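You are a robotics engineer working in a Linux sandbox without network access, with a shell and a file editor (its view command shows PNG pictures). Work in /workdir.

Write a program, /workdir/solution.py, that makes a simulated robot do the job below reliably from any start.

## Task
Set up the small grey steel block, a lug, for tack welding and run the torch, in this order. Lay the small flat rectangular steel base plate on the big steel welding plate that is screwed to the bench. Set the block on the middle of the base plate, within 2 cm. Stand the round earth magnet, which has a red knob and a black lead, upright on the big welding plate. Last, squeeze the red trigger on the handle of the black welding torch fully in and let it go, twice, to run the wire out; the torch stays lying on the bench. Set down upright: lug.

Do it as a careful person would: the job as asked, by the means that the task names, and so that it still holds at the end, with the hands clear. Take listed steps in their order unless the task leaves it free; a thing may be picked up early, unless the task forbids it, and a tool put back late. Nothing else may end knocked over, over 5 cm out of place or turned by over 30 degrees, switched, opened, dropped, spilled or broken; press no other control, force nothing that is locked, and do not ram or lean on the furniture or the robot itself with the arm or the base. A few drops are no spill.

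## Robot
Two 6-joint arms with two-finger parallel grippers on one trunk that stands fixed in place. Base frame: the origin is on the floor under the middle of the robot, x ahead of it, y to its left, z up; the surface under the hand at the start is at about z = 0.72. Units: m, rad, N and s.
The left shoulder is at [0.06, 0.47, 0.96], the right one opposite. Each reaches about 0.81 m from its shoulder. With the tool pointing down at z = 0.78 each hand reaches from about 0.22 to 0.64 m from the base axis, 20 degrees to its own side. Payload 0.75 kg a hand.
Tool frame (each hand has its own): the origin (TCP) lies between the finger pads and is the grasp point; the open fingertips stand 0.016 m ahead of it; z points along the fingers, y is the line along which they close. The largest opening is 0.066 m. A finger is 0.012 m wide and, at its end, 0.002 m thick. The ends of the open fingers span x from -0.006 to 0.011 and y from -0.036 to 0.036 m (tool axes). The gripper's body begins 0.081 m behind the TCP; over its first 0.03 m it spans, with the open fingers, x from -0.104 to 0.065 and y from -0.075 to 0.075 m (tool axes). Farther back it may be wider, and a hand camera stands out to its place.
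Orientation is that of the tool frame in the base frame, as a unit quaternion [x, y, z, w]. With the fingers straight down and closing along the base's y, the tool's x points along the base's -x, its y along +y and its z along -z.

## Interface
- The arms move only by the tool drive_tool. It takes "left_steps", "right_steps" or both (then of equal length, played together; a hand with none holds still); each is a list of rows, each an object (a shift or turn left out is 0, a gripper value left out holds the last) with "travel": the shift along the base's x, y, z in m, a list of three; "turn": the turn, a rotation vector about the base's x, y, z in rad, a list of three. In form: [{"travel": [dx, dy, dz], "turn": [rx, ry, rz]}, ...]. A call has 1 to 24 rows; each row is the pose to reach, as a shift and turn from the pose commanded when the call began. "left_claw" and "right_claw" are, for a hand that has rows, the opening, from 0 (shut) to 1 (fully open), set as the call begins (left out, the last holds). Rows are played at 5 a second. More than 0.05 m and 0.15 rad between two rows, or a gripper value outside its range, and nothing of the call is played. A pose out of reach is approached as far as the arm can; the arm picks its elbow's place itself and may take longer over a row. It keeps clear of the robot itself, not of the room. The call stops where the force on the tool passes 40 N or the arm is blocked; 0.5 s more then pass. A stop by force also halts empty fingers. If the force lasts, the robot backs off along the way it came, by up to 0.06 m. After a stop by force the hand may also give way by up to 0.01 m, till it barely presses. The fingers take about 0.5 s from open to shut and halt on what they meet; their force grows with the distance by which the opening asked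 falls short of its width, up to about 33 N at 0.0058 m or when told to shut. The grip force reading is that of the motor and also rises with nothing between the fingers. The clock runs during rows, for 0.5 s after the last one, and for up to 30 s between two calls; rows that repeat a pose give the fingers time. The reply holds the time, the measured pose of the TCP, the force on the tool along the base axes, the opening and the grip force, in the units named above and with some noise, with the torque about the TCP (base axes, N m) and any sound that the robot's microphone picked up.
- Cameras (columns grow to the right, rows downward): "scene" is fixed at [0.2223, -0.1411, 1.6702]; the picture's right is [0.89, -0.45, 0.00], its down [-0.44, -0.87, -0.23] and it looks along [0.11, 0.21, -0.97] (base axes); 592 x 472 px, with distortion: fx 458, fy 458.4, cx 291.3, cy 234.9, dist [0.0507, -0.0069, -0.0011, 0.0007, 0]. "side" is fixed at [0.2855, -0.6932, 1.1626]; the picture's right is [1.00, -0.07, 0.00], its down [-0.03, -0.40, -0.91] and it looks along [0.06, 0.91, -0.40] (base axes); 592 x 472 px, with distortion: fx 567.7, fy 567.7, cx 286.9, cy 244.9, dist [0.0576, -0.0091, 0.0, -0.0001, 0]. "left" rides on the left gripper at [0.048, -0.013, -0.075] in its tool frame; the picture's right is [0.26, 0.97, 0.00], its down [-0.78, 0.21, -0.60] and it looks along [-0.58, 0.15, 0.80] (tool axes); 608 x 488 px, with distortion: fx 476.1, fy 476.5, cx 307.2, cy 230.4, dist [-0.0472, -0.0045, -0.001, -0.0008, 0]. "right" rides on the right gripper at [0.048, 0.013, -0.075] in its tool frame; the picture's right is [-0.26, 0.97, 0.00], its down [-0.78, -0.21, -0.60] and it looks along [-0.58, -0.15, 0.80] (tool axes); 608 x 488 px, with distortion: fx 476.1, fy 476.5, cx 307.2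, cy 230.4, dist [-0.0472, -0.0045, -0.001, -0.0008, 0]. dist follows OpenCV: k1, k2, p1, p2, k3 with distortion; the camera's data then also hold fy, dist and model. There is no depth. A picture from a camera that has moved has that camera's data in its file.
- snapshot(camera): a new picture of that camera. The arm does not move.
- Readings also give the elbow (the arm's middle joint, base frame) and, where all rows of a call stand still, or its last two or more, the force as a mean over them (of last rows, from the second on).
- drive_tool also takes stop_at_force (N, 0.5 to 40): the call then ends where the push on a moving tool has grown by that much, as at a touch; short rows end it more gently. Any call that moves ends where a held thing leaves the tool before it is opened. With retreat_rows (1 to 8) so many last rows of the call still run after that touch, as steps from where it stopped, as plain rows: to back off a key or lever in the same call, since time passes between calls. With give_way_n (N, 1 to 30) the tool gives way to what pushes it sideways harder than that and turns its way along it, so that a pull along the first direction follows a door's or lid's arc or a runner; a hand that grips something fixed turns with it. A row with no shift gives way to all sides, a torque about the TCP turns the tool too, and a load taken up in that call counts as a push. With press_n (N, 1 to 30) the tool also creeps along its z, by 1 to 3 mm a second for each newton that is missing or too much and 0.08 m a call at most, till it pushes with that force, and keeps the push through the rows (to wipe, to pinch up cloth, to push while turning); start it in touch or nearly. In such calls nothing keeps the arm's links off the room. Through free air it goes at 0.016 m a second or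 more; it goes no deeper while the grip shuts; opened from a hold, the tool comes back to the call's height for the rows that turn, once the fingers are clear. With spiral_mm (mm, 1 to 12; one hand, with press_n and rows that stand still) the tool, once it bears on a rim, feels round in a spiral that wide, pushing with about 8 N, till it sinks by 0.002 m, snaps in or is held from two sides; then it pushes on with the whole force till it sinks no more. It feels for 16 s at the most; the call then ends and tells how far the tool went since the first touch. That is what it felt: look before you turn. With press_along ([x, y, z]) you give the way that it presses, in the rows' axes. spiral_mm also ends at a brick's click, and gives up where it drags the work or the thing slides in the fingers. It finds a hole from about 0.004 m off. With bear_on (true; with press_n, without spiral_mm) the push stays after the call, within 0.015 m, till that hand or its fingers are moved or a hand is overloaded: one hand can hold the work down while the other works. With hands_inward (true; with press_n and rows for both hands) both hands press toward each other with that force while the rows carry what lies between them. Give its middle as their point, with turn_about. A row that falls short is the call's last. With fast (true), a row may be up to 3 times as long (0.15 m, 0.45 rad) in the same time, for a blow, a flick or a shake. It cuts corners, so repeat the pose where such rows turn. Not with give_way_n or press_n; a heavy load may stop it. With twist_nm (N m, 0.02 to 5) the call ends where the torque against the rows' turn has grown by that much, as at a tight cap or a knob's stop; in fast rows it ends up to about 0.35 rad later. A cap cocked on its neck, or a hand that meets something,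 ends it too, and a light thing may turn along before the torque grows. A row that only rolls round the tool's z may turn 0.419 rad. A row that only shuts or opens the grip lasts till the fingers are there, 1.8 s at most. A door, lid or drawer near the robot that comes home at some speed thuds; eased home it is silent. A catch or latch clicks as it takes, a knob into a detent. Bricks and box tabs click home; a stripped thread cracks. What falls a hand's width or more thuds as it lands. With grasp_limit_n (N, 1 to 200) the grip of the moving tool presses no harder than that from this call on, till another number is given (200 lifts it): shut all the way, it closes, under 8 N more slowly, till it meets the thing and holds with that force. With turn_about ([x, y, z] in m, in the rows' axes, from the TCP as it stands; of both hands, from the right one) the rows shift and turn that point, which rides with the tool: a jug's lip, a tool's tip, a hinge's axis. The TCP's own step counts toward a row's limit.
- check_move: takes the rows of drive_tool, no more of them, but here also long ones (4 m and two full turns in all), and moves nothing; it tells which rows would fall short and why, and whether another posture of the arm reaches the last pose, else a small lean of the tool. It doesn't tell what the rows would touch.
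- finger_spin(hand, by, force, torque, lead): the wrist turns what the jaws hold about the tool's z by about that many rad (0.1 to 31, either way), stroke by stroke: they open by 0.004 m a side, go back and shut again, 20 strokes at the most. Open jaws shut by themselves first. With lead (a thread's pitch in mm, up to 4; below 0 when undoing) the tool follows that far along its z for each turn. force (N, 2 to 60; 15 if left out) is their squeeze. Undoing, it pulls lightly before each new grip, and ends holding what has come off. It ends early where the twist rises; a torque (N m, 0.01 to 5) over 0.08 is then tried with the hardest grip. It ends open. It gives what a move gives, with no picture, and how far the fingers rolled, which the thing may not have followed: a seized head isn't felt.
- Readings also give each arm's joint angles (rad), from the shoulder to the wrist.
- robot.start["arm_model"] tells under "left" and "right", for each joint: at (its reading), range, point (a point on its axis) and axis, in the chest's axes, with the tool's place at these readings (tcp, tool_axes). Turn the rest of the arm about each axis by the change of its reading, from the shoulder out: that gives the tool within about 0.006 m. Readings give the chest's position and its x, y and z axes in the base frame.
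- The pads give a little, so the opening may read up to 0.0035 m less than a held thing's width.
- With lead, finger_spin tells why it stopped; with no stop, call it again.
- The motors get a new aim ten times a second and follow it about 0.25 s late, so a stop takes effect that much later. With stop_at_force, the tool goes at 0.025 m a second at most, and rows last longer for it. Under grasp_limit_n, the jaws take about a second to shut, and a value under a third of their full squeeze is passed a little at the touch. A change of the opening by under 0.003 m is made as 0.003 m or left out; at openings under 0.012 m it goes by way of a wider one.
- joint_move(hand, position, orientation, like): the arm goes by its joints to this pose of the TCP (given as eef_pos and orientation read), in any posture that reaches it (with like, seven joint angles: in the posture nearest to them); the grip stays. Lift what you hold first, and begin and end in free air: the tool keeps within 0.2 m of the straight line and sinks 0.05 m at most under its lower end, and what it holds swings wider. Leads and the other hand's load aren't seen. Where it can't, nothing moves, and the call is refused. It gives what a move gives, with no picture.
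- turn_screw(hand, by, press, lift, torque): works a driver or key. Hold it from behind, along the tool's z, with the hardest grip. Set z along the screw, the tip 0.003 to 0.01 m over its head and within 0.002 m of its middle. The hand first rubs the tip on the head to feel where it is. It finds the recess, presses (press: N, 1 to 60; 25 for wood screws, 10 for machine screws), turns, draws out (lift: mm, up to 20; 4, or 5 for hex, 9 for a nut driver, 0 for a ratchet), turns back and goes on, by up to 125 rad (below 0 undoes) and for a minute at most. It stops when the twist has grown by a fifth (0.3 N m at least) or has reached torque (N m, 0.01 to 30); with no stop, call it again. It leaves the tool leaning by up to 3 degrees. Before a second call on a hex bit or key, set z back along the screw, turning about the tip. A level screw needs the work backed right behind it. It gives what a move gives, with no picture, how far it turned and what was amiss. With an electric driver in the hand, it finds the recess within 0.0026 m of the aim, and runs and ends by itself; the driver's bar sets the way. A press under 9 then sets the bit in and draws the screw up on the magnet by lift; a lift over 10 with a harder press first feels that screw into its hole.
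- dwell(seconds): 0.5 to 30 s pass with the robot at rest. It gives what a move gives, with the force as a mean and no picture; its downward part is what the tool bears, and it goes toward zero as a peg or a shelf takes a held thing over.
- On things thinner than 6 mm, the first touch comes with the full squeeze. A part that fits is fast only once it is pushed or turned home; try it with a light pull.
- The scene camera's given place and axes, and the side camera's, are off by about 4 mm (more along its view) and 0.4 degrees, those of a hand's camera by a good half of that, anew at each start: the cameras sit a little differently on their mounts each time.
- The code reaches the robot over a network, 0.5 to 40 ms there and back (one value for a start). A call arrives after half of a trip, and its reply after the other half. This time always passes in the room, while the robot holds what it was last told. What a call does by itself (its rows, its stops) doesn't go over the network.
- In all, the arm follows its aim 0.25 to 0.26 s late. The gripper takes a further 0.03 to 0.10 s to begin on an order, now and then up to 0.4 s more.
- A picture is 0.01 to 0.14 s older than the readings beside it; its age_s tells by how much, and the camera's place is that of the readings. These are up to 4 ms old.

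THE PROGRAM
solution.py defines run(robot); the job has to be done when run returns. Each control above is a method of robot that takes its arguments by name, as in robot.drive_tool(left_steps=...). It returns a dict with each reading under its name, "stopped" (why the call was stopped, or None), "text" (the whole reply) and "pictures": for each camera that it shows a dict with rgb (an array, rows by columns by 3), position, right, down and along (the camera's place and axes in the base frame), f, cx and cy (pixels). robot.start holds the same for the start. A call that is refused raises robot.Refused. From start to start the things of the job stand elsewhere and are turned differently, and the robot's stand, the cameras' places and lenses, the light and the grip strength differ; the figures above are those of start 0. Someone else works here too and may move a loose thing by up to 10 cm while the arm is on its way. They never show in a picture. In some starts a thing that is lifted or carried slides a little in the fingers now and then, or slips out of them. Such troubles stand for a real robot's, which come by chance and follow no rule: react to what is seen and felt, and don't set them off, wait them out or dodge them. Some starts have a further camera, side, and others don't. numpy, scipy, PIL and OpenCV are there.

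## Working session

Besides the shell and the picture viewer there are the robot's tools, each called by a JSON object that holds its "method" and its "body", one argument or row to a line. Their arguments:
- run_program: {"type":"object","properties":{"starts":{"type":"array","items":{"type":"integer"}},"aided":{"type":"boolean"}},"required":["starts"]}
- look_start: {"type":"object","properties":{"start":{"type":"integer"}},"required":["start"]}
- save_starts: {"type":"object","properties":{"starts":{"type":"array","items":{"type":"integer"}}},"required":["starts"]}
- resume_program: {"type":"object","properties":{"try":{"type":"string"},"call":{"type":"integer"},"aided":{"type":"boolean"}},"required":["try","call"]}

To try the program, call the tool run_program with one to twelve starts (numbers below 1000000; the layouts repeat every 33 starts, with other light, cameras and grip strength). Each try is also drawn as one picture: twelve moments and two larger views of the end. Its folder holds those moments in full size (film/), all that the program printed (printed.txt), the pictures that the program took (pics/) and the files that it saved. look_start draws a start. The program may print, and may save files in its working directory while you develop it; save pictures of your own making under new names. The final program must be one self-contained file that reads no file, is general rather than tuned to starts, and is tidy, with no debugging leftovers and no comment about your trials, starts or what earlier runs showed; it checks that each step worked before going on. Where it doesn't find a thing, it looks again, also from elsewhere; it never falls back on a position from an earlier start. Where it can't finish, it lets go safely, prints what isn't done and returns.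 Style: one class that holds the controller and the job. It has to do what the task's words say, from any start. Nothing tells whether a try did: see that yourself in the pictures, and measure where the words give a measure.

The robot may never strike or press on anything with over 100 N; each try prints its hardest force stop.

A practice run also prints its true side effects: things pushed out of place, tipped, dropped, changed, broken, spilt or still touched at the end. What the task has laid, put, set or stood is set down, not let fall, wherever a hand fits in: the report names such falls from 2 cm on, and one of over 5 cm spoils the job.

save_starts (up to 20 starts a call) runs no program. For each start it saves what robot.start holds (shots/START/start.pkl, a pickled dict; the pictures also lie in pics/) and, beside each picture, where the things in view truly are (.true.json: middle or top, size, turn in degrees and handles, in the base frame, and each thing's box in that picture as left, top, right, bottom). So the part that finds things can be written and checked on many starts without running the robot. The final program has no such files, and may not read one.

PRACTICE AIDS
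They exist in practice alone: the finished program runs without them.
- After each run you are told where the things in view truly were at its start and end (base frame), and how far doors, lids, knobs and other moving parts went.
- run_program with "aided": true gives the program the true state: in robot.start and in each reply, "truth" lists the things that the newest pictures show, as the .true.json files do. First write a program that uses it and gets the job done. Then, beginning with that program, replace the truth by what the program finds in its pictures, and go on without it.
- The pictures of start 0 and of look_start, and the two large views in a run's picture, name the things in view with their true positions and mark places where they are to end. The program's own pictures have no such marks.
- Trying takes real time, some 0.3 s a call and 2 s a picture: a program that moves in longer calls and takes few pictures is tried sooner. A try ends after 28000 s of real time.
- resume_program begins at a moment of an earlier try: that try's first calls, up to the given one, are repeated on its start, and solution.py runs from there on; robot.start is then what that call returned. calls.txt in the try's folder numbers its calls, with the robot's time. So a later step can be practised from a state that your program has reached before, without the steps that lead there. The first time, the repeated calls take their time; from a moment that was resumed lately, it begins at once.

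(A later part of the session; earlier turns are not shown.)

```bash
cd /workdir; cat dev/p3.py
```

```text
# ---------------------------------------------------------------- the job

GRIP_WIDTHS = {BASE_PLATE: (0.0555, 0.0615), MAGNET: (0.027, 0.041), MAGNET_FALLEN: (0.027, 0.041)}
NAMES = {TORCH_HANDLE: "torch", MAGNET: "earth magnet", BASE_PLATE: "base plate", LUG: "lug"}
STEPS = {BASE_PLATE: "laying the base plate on the welding plate",
         LUG: "setting the lug on the middle of the base plate",
         MAGNET: "standing the earth magnet on the welding plate",
         TORCH_HANDLE: "squeezing the torch's trigger twice"}
ROUNDS = 20   # of looking and acting, before the job is given up


class Setback(Exception):
    """A move or a grasp went wrong; the job lets go, looks again and tries anew."""


class Job:
    """Drives the arms, watches the bench and works through the steps."""

    def __init__(self, robot):
        self.robot, self.reading = robot, robot.start
        self.arms = {}
        for hand in HANDS:
            place, axes = self.read_pose(hand)
            view = make_view(robot.start["pictures"][hand])
            mount = (axes.T @ (view.pos - place), axes.T @ view.rot)
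            self.arms[hand] = SimpleNamespace(
                joints=joint_angles(hand, place, axes), side=np.zeros(6), lead=np.zeros(6),
                stickiness=0.044, tilt=np.eye(3), rise=0.0, drift=np.zeros(5), given_mount=mount,
                mount=mount, mount_share=0.6, parked=False, at_work=False, carrying=None)
        self.plate = self.torch_home = None
        self.laid = np.zeros(3)   # where the base plate was last set down
        self.things, self.last_seen = {}, {}
        self.lug_tops, self.lug_up = [], UP   # how the lug's top looks, and where it points
        self.done = set()
        self.squeezes, self.slides = 0, {MAGNET: 0, TORCH_HANDLE: 0}
        self.attempt = None   # the hand at work and the pose that it is making for
        self.failures = []    # the attempts that ended in a setback

    # ---- moving

    def read_pose(self, hand):
        return (np.array(self.reading[f"{hand}_eef_pos"]),
                Rotation.from_quat(self.reading[f"{hand}_orientation"]).as_matrix())

    def true_pose(self, hand):
        """The reading, less the errors of height and tilt that the hand's camera has shown."""
        place, axes = self.read_pose(hand)
        return place + self.arms[hand].rise * UP, self.arms[hand].tilt @ axes

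    def pose(self, hand):
        return pose_of(*self.true_pose(hand))

    def aim(self, hand):
        """The pose that the hand strives for: its own in free air, a deeper one in touch."""
        arm = self.arms[hand]
        place, axes = tool_pose(hand, arm.joints)
        return pose_of(place + arm.rise * UP, arm.tilt @ axes)

    def width(self, hand):
        return self.reading[f"{hand}_width"]

    def play(self, hand, rows, **options):
        """One call of drive_tool; the last row is repeated so that the arm comes to rest."""
        steps = [{"travel": list(map(float, travel)), "turn": list(map(float, turn))}
                 for travel, turn in rows + rows[-1:]]
        try:
            self.reading = self.robot.drive_tool(**{f"{hand}_steps": steps}, **options)
            trouble = self.reading["stopped"]
        except self.robot.Refused as refusal:
            trouble = f"was refused a move: {refusal}"
        if trouble:
            arm = self.arms[hand]
            arm.joints = joint_angles(hand, *self.read_pose(hand))
            arm.side, arm.lead, arm.at_work = np.zeros(6), np.zeros(6), True
            raise Setback(f"the {hand} hand {trouble}")

    def orders_for(self, hand, path, bend):
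        """The joint angles to order along a path, offset for sag and friction.

        A joint that rests is eased first, so that it offsets the friction of the one that moves.
        """
        arm = self.arms[hand]

        def order():
            sag, lag = soft_joints(arm.joints, arm.stickiness)
            return arm.joints - sag + arm.lead * lag

        orders = [order()]
        for target in joint_angles(hand, path[:, :3] - arm.rise * UP, arm.tilt.T @ tool_axes(path)):
            for q, alone in in_turns(arm.joints, target, bend):
                change = q - arm.joints
                arm.side = np.clip(arm.side + change / 0.002, -1, 1)
                lead = arm.side.copy()
                if alone:
                    resting = LIFT + ELBOW - alone
                    arm.lead[resting] = lead[resting] = 0.7 * arm.side[alone]
                    orders.append(order())
                arm.joints, arm.lead = q, lead
                travel, turn = np.linalg.norm(step_between(hand, orders[-1], order()), axis=1)
                count = 1 + int(max(travel / 0.045, turn / 0.14,
                                    abs(change[ELBOW]) / (0.03 * max(q[ELBOW], 0.6) ** 2)))
                orders += list(np.linspace(orders[-1], order(), count + 1)[1:])
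                orders += [order()] * bool(alone)
        return orders

    def drive(self, hand, stops, touching=False, sliding=False, stride=0.03):
        """Go through these stops, and learn the shoulder's friction from short, free moves.

        In free air the next move starts from the reading, so that errors do not add up;
        in touch it starts from the aim, so that the push stays. A slide keeps its height.
        """
        arm = self.arms[hand]
        arm.parked = False
        first, first_side = arm.joints, arm.side
        path = path_through(hand, [self.aim(hand), *stops], stride)
        orders = self.orders_for(hand, path, None if sliding else min(3 * stride, 0.05))
        for begin in range(0, len(orders) - 1, 23):
            self.play(hand, [step_between(hand, orders[begin], order)
                             for order in orders[begin + 1:begin + 24]])
        if not (touching or sliding):
            last, arm.joints = arm.joints, joint_angles(hand, *self.read_pose(hand))
            if arm.carrying is None and np.abs(last - first).max() < 0.2:
                lag = ((last - arm.joints) * (arm.side - first_side))[LIFT]
                arm.stickiness = np.clip(arm.stickiness + 0.25 * lag, 0.025, 0.06)

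    def move(self, hand, goal, within=np.inf, stride=0.02):
        """Go straight to a pose in free air, and correct until it is met within a distance."""
        places = []
        for _ in range(3):
            self.drive(hand, [goal], stride=stride)
            places.append(self.pose(hand)[:3])
            miss = np.linalg.norm(places[-1] - goal[:3])
            if miss < within:
                return
        if miss > max(0.006, np.linalg.norm(places[-1] - places[-2])):
            raise Setback(f"something is in the way of the {hand} hand")

    def travel(self, hand, goal):
        """Take the empty hand to a pose, over whatever is in the way; the other one is parked."""
        for other in HANDS:
            if other != hand:
                self.park(other)
        self.arms[hand].drift = np.zeros(5)
        self.drive(hand, best_route(hand, self.aim(hand), goal, self.obstacles()))

    def park(self, hand):
        """Fold an arm over the platform, where it hides nothing of the bench."""
        arm = self.arms[hand]
        if not arm.parked:
            arm.tilt, arm.rise = np.eye(3), 0.0
            self.drive(hand, best_route(hand, self.aim(hand), PARKED[hand], self.obstacles()))
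            arm.parked = True

    def set_fingers(self, hand, opening, force=200):
        """Open (1) or shut (0) the fingers, and give them time; returns their width."""
        self.play(hand, [(np.zeros(3), np.zeros(3))] * 3, grasp_limit_n=force,
                  **{f"{hand}_claw": opening})
        return self.width(hand)

    def touch_down(self, hand, goal):
        """Lower the hand to a pose, and on until something bears it or a magnet snaps on."""
        try:
            self.drive(hand, [raised(goal, 0.008)], touching=True, stride=0.008)
            for _ in range(14):
                before = self.pose(hand)[2]
                self.drive(hand, [raised(self.aim(hand), -0.005)], touching=True)
                height = self.pose(hand)[2]
                push = before - self.aim(hand)[2]
                if before - height < 0.002 and push > (0.005 if height < goal[2] + 0.01 else 0.025):
                    return
        except Setback:
            if self.pose(hand)[2] < goal[2] + 0.02:
                return
            raise
        raise Setback("nothing was there to bear the hand")

    def let_go(self, hand):
        """Ease off the push, open the fingers and draw them back."""
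        arm = self.arms[hand]
        holding, arm.carrying = arm.carrying is not None, None
        if holding:
            self.drive(hand, [raised(self.aim(hand), 0.002)], touching=True)
        self.set_fingers(hand, 1.0)
        here = self.pose(hand)
        self.move(hand, here + 0.06 * way_up(hand, here - arm.drift, self.fixtures()), stride=0.012)
        arm.at_work = False

    def put_down(self, hand):
        """Set a held thing down on the free bench below it, or at the nearer end of its way."""
        ends = self.arms[hand].carrying
        for count in range(3):
            here = self.pose(hand)
            goal = raised(here, ends[0][2] - here[2])
            room = distance_to(self.obstacles() + [extent(self.plate)], np.r_[here[:2], BENCH_Z])
            try:
                if count < 2 and room < 0.06:
                    goal = min(ends, key=lambda end: np.linalg.norm(end[:2] - here[:2]))
                    if np.linalg.norm(goal[:2] - here[:2]) > 0.02:
                        self.drive(hand, [raised(goal, max(here[2] - goal[2], 0.035))])
                self.touch_down(hand, goal)
                return
            except Setback as setback:
                print(f"Setback: {setback}.")

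    def withdraw(self):
        """Set down whatever a hand still holds, take the hands off the work and park them."""
        for hand, arm in self.arms.items():
            if arm.carrying is not None and self.width(hand) > 0.01:
                self.put_down(hand)
            if arm.at_work:
                self.let_go(hand)
        for hand in HANDS:
            self.park(hand)

    def fixtures(self):
        return [(thing_at((0, 0), 0, 0, None), PLATFORM)] + [
            (self.plate, box) for box in FIXTURES if self.plate is not None]

    def obstacles(self, without=None):
        boxes = self.fixtures()
        for kind, thing in self.things.items():
            shape = TORCH if kind == TORCH_HANDLE else [extent(thing)[1]]
            boxes += [(thing, box) for box in shape if kind != without]
        return boxes

    def room(self, kind, gap):
        """What a grasp of this thing has to keep clear of; the big plate's rim counts mildly."""
        rim = thing_at(self.plate.foot, BENCH_Z - 0.006, self.plate.yaw, WELDING_PLATE)
        return SimpleNamespace(obstacles=self.obstacles(kind) + [extent(rim)], gap=gap,
                               failures=self.failures)

    # ---- looking

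    def look(self, camera):
        """A new view; a hand's camera is placed by where it sees its own fingertips."""
        view = make_view(self.robot.snapshot(camera=camera)["pictures"][camera])
        if camera not in HANDS:
            return view
        arm, shut = self.arms[camera], (OPENING - self.width(camera)) / 2
        if shut < 0.0005:
            view.pos, view.rot = arm.given_mount
            fingers = [("dark", FINGER_OUTLINE * [1, side, 1]) for side in (-1, 1)]
            change, share = fit_camera(view, fingers, view.pos, np.repeat([0.003, 0.004], 3),
                                       (32, 16, 8, 4, 2.5), closed=False)
            if share > arm.mount_share:
                fitted = moved_view(view, view.pos, change)
                arm.mount, arm.mount_share = (fitted.pos, fitted.rot), share
        view.pos, view.rot = arm.mount
        for side in (-1, 1):
            hide(view, (np.vstack([FINGER_OUTLINE, FINGER_ROOT]) - [0, shut, 0]) * [1, side, 1], 5)
        place, axes = self.true_pose(camera)
        view.pos, view.rot = place + axes @ view.pos, axes @ view.rot
        return view

    def sight(self, hand, thing, radius):
        """Find a thing again with the hand's camera, and learn how far off the hand's reading is.

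        Returns the thing in that hand's own reckoning, or None.
        """
        arm, view, pivot = self.arms[hand], self.look(hand), self.true_pose(hand)[0]
        seen = closer_look(view, thing, pivot, radius)
        if seen is None:
            return None
        thing, turn, rise = seen
        arm.tilt, arm.rise = turn @ arm.tilt, arm.rise + rise
        if thing.size == LUG:
            error = np.r_[rise * UP, Rotation.from_matrix(turn).as_rotvec()]
            self.note_top(mottling(moved_view(view, pivot, error), thing))
        return thing

    def note_top(self, pattern):
        """Learn the lug's top from the first looks, to tell it from its underside after a fall."""
        if len(self.lug_tops) < 2:
            self.lug_tops.append(pattern)
        likeness = max(top @ way for top in self.lug_tops for way in (pattern, pattern[::-1]))
        in_doubt = self.failures or self.lug_up[2] < 0.9
        self.lug_up = -UP if in_doubt and likeness < 0.4 else UP

    def expect(self, hand, thing, radius):
        """The same, for a thing that has to be there, and as it was.

        The arm's drift keeps count of how far its reckoning lies from that of the plan.
        """
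        seen = self.sight(hand, thing, radius)
        if seen is None or seen.size != thing.size or abs(wrap(seen.yaw - thing.yaw)) > 0.5:
            raise Setback("the hand does not see the thing as it was")
        self.arms[hand].drift[:3] += seen.foot - thing.foot
        return seen

    def visits(self, spot, distance, count):
        """Hold a hand's camera over a spot, each time from another side; yields that hand."""
        poses = np.stack(np.broadcast_arrays(*spot, YAWS[:, None], LEANS), -1)
        poses = backed(poses, distance, 0.4 * distance)
        costs = np.array([awkwardness(hand, poses, self.obstacles()) + 3 * (LEANS + 0.2) ** 2
                          + np.abs(joint_angles(hand, poses[..., :3], tool_axes(poses))
                                   - arm.joints).sum(-1) / 20 for hand, arm in self.arms.items()])
        costs += 0.4 * np.sin(YAWS * len(self.failures))[:, None]   # new sides after a setback
        for _ in range(count if np.isfinite(costs.min()) else 0):
            hand, yaw, lean = np.unravel_index(costs.argmin(), costs.shape)
            costs += 2 * np.maximum(np.cos(YAWS - YAWS[yaw]), 0)[:, None]
            self.travel(HANDS[hand], poses[yaw, lean])
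            yield HANDS[hand]

    def inspect(self, thing):
        """A thing as a hand sees it from close by, or None if it is not there.

        A lug by the base plate is measured from that plate, which cancels the hand's own error.
        """
        base, found = self.things.get(BASE_PLATE), None
< truncated lines 312-505 >
...ing, self.attempt = [taken, place], (hand, end)
        if self.width(hand) > lost:
            self.drive(hand, [raised(place, across[2] - end[2])], stride=0.02)
            self.move(hand, raised(place, 0.026), 0.012 if kind == MAGNET else 0.005)
        if self.width(hand) < lost:
            raise Setback(f"the {NAMES[kind]} has slipped from the fingers")
        if thing.size == MAGNET_FALLEN:
            self.swing_upright(hand, place)
        else:
            self.touch_down(hand, place)
        self.things[kind] = goal
        if kind == BASE_PLATE:
            self.laid = goal.foot
        if kind == LUG:
            self.lug_up = tool_axes(end) @ tool_axes(start).T @ self.lug_up
        if kind == MAGNET and on_steel(goal):
            self.hold_flat(hand)
        self.let_go(hand)

    def swing_upright(self, hand, place):
        """In a light pinch a fallen magnet swings so far that it rights itself when let go."""
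        self.move(hand, raised(place, 0.022), 0.004, stride=0.006)
        with contextlib.suppress(Setback):
            self.set_fingers(hand, 0.0, force=3)

    def hold_flat(self, hand):
        """Slide the fingers down the knob onto the magnet's foot, and part them a little there.

        Otherwise its lead may tip it and draw it off before it clings.
        """
        ajar, self.arms[hand].carrying = (self.width(hand) + 0.004) / OPENING, None
        low = raised(self.pose(hand), -0.024)
        with contextlib.suppress(Setback):
            self.set_fingers(hand, 0.0, force=5)
            self.drive(hand, [low], touching=True, stride=0.006)
        self.set_fingers(hand, ajar)

    def bears_weight(self, hand):
        """Try to lift what the hand holds; at full stretch the arm may be too weak for it."""
        arm, taken = self.arms[hand], self.pose(hand)
        with contextlib.suppress(Setback):
            self.drive(hand, [raised(taken, 0.028)], touching=True, stride=0.01)
        if self.pose(hand)[2] < taken[2] + 0.004:
            return False
        arm.joints = joint_angles(hand, *self.read_pose(hand))
        return True

    def end_slide(self, hand):
        """Ease off the pull on a thing that has been slid, and let go."""
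        self.drive(hand, [self.pose(hand)], sliding=True)
        self.arms[hand].carrying = None
        self.let_go(hand)

    def draw_in(self, hand, taken):
        """Slide the magnet over free bench toward the shoulder, to lift it from there."""
        foot, shoulder = self.things[MAGNET].foot, SHOULDER[hand]
        shifts = circles((0.02, 0), (0.04, 0), (0.06, 0))
        ways = foot + np.linspace(0.5, 1, 3)[:, None, None] * shifts
        gaps = distance_to(self.obstacles(MAGNET) + [extent(self.plate)], ways).min(0)
        costs = np.linalg.norm(foot + shifts - shoulder, axis=1) + 5 * np.maximum(0.035 - gaps, 0)
        self.drive(hand, [taken, taken + np.r_[shifts[costs.argmin()], 0, 0]],
                   sliding=True, stride=0.004)
        self.end_slide(hand)

    def slide_magnet(self, room):
        """Slide the magnet in from the welding plate's rim, where it clings too hard to be lifted.

        Only the waist has the strength to spare, so the way is an arc round the shoulder.
        """
        thing, options = self.things[MAGNET], []
        for hand, swing in itertools.product(HANDS, np.linspace(-0.11, 0.11, 12)):
            turns = bearing_of(hand, thing.foot) + YAWS[::18] - thing.yaw
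            end = SHOULDER[hand] + about(2, swing) @ (thing.foot - SHOULDER[hand])
            costs = (grasp_costs(hand, MAGNET, thing.foot, thing.yaw + turns, room)[0]
                     + grasp_costs(hand, MAGNET, end, thing.yaw + turns + swing, room)[0]
                     + 600 * np.maximum(self.overhang(end) + 0.015, 0).sum() + 10 * abs(swing))
            turn, lean = np.unravel_index(costs.argmin(), costs.shape)
            if distance_to(higher_than(PLATE_Z, room.obstacles), end) > 0.035:
                options.append((costs.min(), hand, swing, turns[turn], LEANS[lean]))
        cost, hand, swing, turn, lean = min(options, default=[np.inf] * 5)
        if np.isinf(cost):
            return False
        self.slides[MAGNET] += 1
        taken = self.pick(hand, thing, turn, lean)
        pull, way = 0.02, np.sign(swing)
        for _ in range(40):
            gone = way * (bearing_of(hand, self.pose(hand)) - bearing_of(hand, taken))
            if gone > abs(swing):
                break
            pull = min(pull + 0.02, gone + 0.105)   # a steady pull, short of the force stop
            self.drive(hand, [swung(hand, taken, way * pull)], sliding=True, stride=0.006)
        self.drive(hand, [self.pose(hand)], sliding=True)
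        self.hold_flat(hand)
        self.let_go(hand)
        return True

    def drag(self, feet, prices, limit, room):
        """Slide the base plate, with the fingertips on its top, to the best of these feet.

        This is for when taking hold of it where it lies would cost much more, namely `limit`.
        A plate that lies aslant would mislead the hand's camera, so the scene camera has to do.
        """
        thing = self.things[BASE_PLATE]
        gaps = distance_to(higher_than(thing.foot[2], room.obstacles),
                           np.linspace(thing.foot, feet, 5)[1:])
        prices = (np.minimum(prices[:, round(thing.yaw / YAWS[1]) % len(YAWS)], 20)
                  + 30 * np.linalg.norm(feet - thing.foot, axis=1)
                  + 200 * np.maximum(0.045 - gaps, 0).sum(0))
        shift = feet[prices.argmin()] - thing.foot
        ends = thing.foot + BASE_PLATE[2] * UP + [0 * shift, shift]
        costs = np.array([grasp_costs(hand, BASE_PLATE, ends, YAWS, room).sum(0) for hand in HANDS])
        if np.isinf(costs.min()) or prices.min() + 5 > limit:
            return False
        hand, yaw, lean = np.unravel_index(costs.argmin(), costs.shape)
        hand, yaw, lean = HANDS[hand], YAWS[yaw], LEANS[lean]
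        press = grasp_pose(BASE_PLATE, ends[0], yaw, lean)
        self.attempt = hand, press
        self.travel(hand, backed(press, 0.075, 0.02))
        by_sight = not self.lies_aslant(thing)
        if by_sight:
            thing = self.expect(hand, thing, 0.04)
            press = grasp_pose(BASE_PLATE, thing.foot + BASE_PLATE[2] * UP, yaw, lean)
        self.arms[hand].at_work = True
        self.move(hand, backed(press, 0.025))
        if by_sight:
            self.expect(hand, thing, 0.0)
        self.set_fingers(hand, 0.35)
        self.touch_down(hand, press)
        pushed = self.aim(hand)
        pushed[2] = self.pose(hand)[2] - 0.012
        self.drive(hand, [pushed, pushed + np.r_[shift, 0, 0]], sliding=True, stride=0.008)
        self.move(hand, raised(self.pose(hand), 0.03))
        self.let_go(hand)
        return True

    # ---- the steps

    def stages(self, kind):
        """The free places on the bench from which a thing may be taken on, and their costs."""
        thing = self.things[kind]
        free = distance_to(self.obstacles(kind) + [extent(self.plate)], STAGES) - thing.size[0] / 2
        stages, free = STAGES[free > 0.02], free[free > 0.02]
        costs = (1.5 + 2 * np.linalg.norm(stages - thing.foot, axis=1)
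                 + 40 * np.maximum(0.045 - free, 0))
        if kind == MAGNET:   # on this side of the torch, its lead would sweep the torch along
            beyond = -to_local(self.things[TORCH_HANDLE], stages)[:, 1]
            costs += 50 * np.maximum(beyond, 0)
        return stages, costs

    def goals(self, kind):
        """The feet at which a thing may be set down, and how unwelcome each is."""
        if kind == LUG:
            return to_base(self.things[BASE_PLATE], [[0, 0, BASE_PLATE[2]]]), np.zeros(1)
        if kind == BASE_PLATE:
            spots = corners(np.linspace(-0.11, 0.04, 6), np.linspace(-0.07, 0.05, 5), (0.012,))
            prices = 4 * np.abs(spots[:, 0] + 0.08) + 3 * spots[:, 1]
        else:
            spots = corners(np.linspace(-0.09, 0.12, 8), np.linspace(-0.1, 0.08, 7), (0.012,))
            prices = 4 * (0.12 - spots[:, 0]) + 3 * (spots[:, 0] < 0.02)
        feet = to_base(self.plate, spots)
        if on_steel(self.things[kind]):
            prices = 20 * np.linalg.norm(feet - self.things[kind].foot, axis=1)
        free = distance_to(self.obstacles(kind), feet) > 0.07
        return feet[free], prices[free]

    def bring(self, kind, room):
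        """Move a thing to its place, or to a stage on the bench from which it can get there."""
        thing = self.things[kind]
        if thing.size == MAGNET and on_steel(thing):
            return self.slide_magnet(room)
        tip = tipping(thing, self.lug_up) if kind == LUG else None
        feet, prices = self.stages(kind) if tip else self.goals(kind)
        prices = np.tile(prices[:, None], len(YAWS))
        if self.lies_aslant(thing):
            spots = thing.foot + circles((0.07, 0), (0.1, 0)) - WELDING_PLATE[2] * UP
            spots = spots[distance_to([extent(self.plate)], spots) > 0.07]
            onward = onward_costs(kind, spots, feet, prices, room, tip)
            return self.drag(spots, onward, np.inf, room)
        plan = best_transfer(thing, feet, prices, room, tip)
        if thing.size == MAGNET_FALLEN:   # it is stood up on the bench first
            plan.cost = np.inf
        if plan.cost > 3:
            stages, detour = self.stages(kind)
            size = thing.size if tip else kind
            onward = onward_costs(size, stages, feet, prices, room, tip) + detour[:, None]
            plan = min(plan, best_transfer(thing, stages, onward, room), key=lambda p: p.cost)
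            if not on_steel(thing):
                feet, prices = stages, onward
            if kind == BASE_PLATE and self.drag(feet, prices, plan.cost, room):
                return True
        if np.isinf(plan.cost):
            return False
        self.transfer(kind, plan)
        return True

    def slide_torch_back(self, room):
        """If the earth lead has swept the torch along, slide it back by the rear of its handle."""
        torch, home, rear = self.things[TORCH_HANDLE], self.torch_home, np.array([0.06, 0, 0])
        if np.linalg.norm(torch.foot - home.foot) < 0.04 or self.slides[TORCH_HANDLE] >= 2:
            return False
        costs = np.array([sum(grasp_costs(hand, TORCH_HANDLE, to_base(end, rear),
                                          np.array([end.yaw + np.pi]), room)[0, 0]
                              for end in (torch, home)) for hand in HANDS])
        if np.isinf(costs.min()):
            return False
        hand, lean = np.unravel_index(costs.argmin(), costs.shape)
        hand, lean = HANDS[hand], LEANS[lean]
        start, goal = (grasp_pose(TORCH_HANDLE, to_base(end, rear), end.yaw + np.pi, lean)
                       for end in (torch, home))
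        self.slides[TORCH_HANDLE] += 1
        grasp = self.approach(hand, torch, np.pi, lean, rear)
        self.move(hand, grasp, 0.003, stride=0.008)
        if not 0.024 < self.set_fingers(hand, 0.0) < 0.04:
            raise Setback(f"the fingers shut to {self.width(hand)} m")
        self.drive(hand, [grasp + wrap(goal - start)], sliding=True, stride=0.008)
        self.end_slide(hand)
        return True

    def run_wire(self, room):
        """Squeeze the trigger against the handle until it has been fully in twice."""
        if self.slide_torch_back(room):
            return True
        torch = self.things[TORCH_HANDLE]
        shifts = corners((0, -0.015, 0.015), (0, -0.007), (0,))
        costs = np.array([grasp_costs(hand, TORCH_HANDLE, to_base(torch, shifts),
                                      torch.yaw + YAWS[::18], room) for hand in HANDS])
        costs += 30 * np.abs(shifts).sum(1)[:, None, None]
        if np.isinf(costs.min()):
            return False
        hand, shift, turn, lean = np.unravel_index(costs.argmin(), costs.shape)
        hand = HANDS[hand]
        self.move(hand, self.approach(hand, torch, turn * np.pi, LEANS[lean], shifts[shift]),
                  0.002, stride=0.008)
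        while self.squeezes < 2:
            width = self.set_fingers(hand, 0.0)
            if "click" not in str(self.reading.get("heard")) and not 0.031 < width < 0.0395:
                raise Setback(f"the trigger did not go in; the fingers shut to {width} m")
            self.squeezes += 1
            self.set_fingers(hand, 1.0)
        self.let_go(hand)
        return True

    def do_step(self, kind):
        """Work on a step with as wide a gap to the obstacles as lets a hand get at the thing."""
        for gap in GAPS:
            room = self.room(kind, gap)
            if self.run_wire(room) if kind == TORCH_HANDLE else self.bring(kind, room):
                return
        raise Setback(f"no hand can get at the {NAMES[kind]}")

    def overhang(self, foot):
        """How far a foot lies outside the inner part of the welding plate, along and across it."""
        return np.abs(to_local(self.plate, foot)[:2] + 0.01) - [0.15, 0.11]

    def lies_aslant(self, thing):
        """Whether this is the base plate, half on the welding plate and half on the bench."""
        return (thing.size == BASE_PLATE and on_steel(thing)
                and not lies_over(self.plate, thing.foot, 0.004))

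    def is_done(self, kind):
        """Whether this thing's step holds; one that held before is judged less strictly."""
        thing, slack = self.things[kind], 0.007 * (kind in self.done)
        if kind == TORCH_HANDLE:
            return self.squeezes >= 2
        if thing.size != kind:
            return False
        if kind == LUG:
            off_middle = np.linalg.norm((thing.foot - self.things[BASE_PLATE].foot)[:2])
            upright = tipping(thing, self.lug_up) is None
            return upright and on_steel(thing) and off_middle < 0.012 + slack
        if kind == MAGNET and self.slides[MAGNET] >= 4:   # it will not go farther in
            return on_steel(thing)
        return self.overhang(thing.foot).max() < slack

    def work(self):
        """Look, do the first step that does not hold yet, and so on until all of them hold."""
        for count in range(ROUNDS + 3):
            try:
                self.withdraw()
                if len(self.done) == len(STEPS) or count >= ROUNDS:
                    break
                self.attempt = None
                self.survey()
                self.done = {kind for kind in STEPS if self.is_done(kind)}
                if len(self.done) < len(STEPS):
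                    self.do_step(next(kind for kind in STEPS if kind not in self.done))
            except Setback as setback:
                print(f"Setback: {setback}.")
                self.failures.append(self.attempt or (None, np.zeros(5)))
        left = [step for kind, step in STEPS.items() if kind not in self.done]
        print(f"Not done: {'; '.join(left)}." if left else "The job is done.")


def run(robot):
    Job(robot).work()
```

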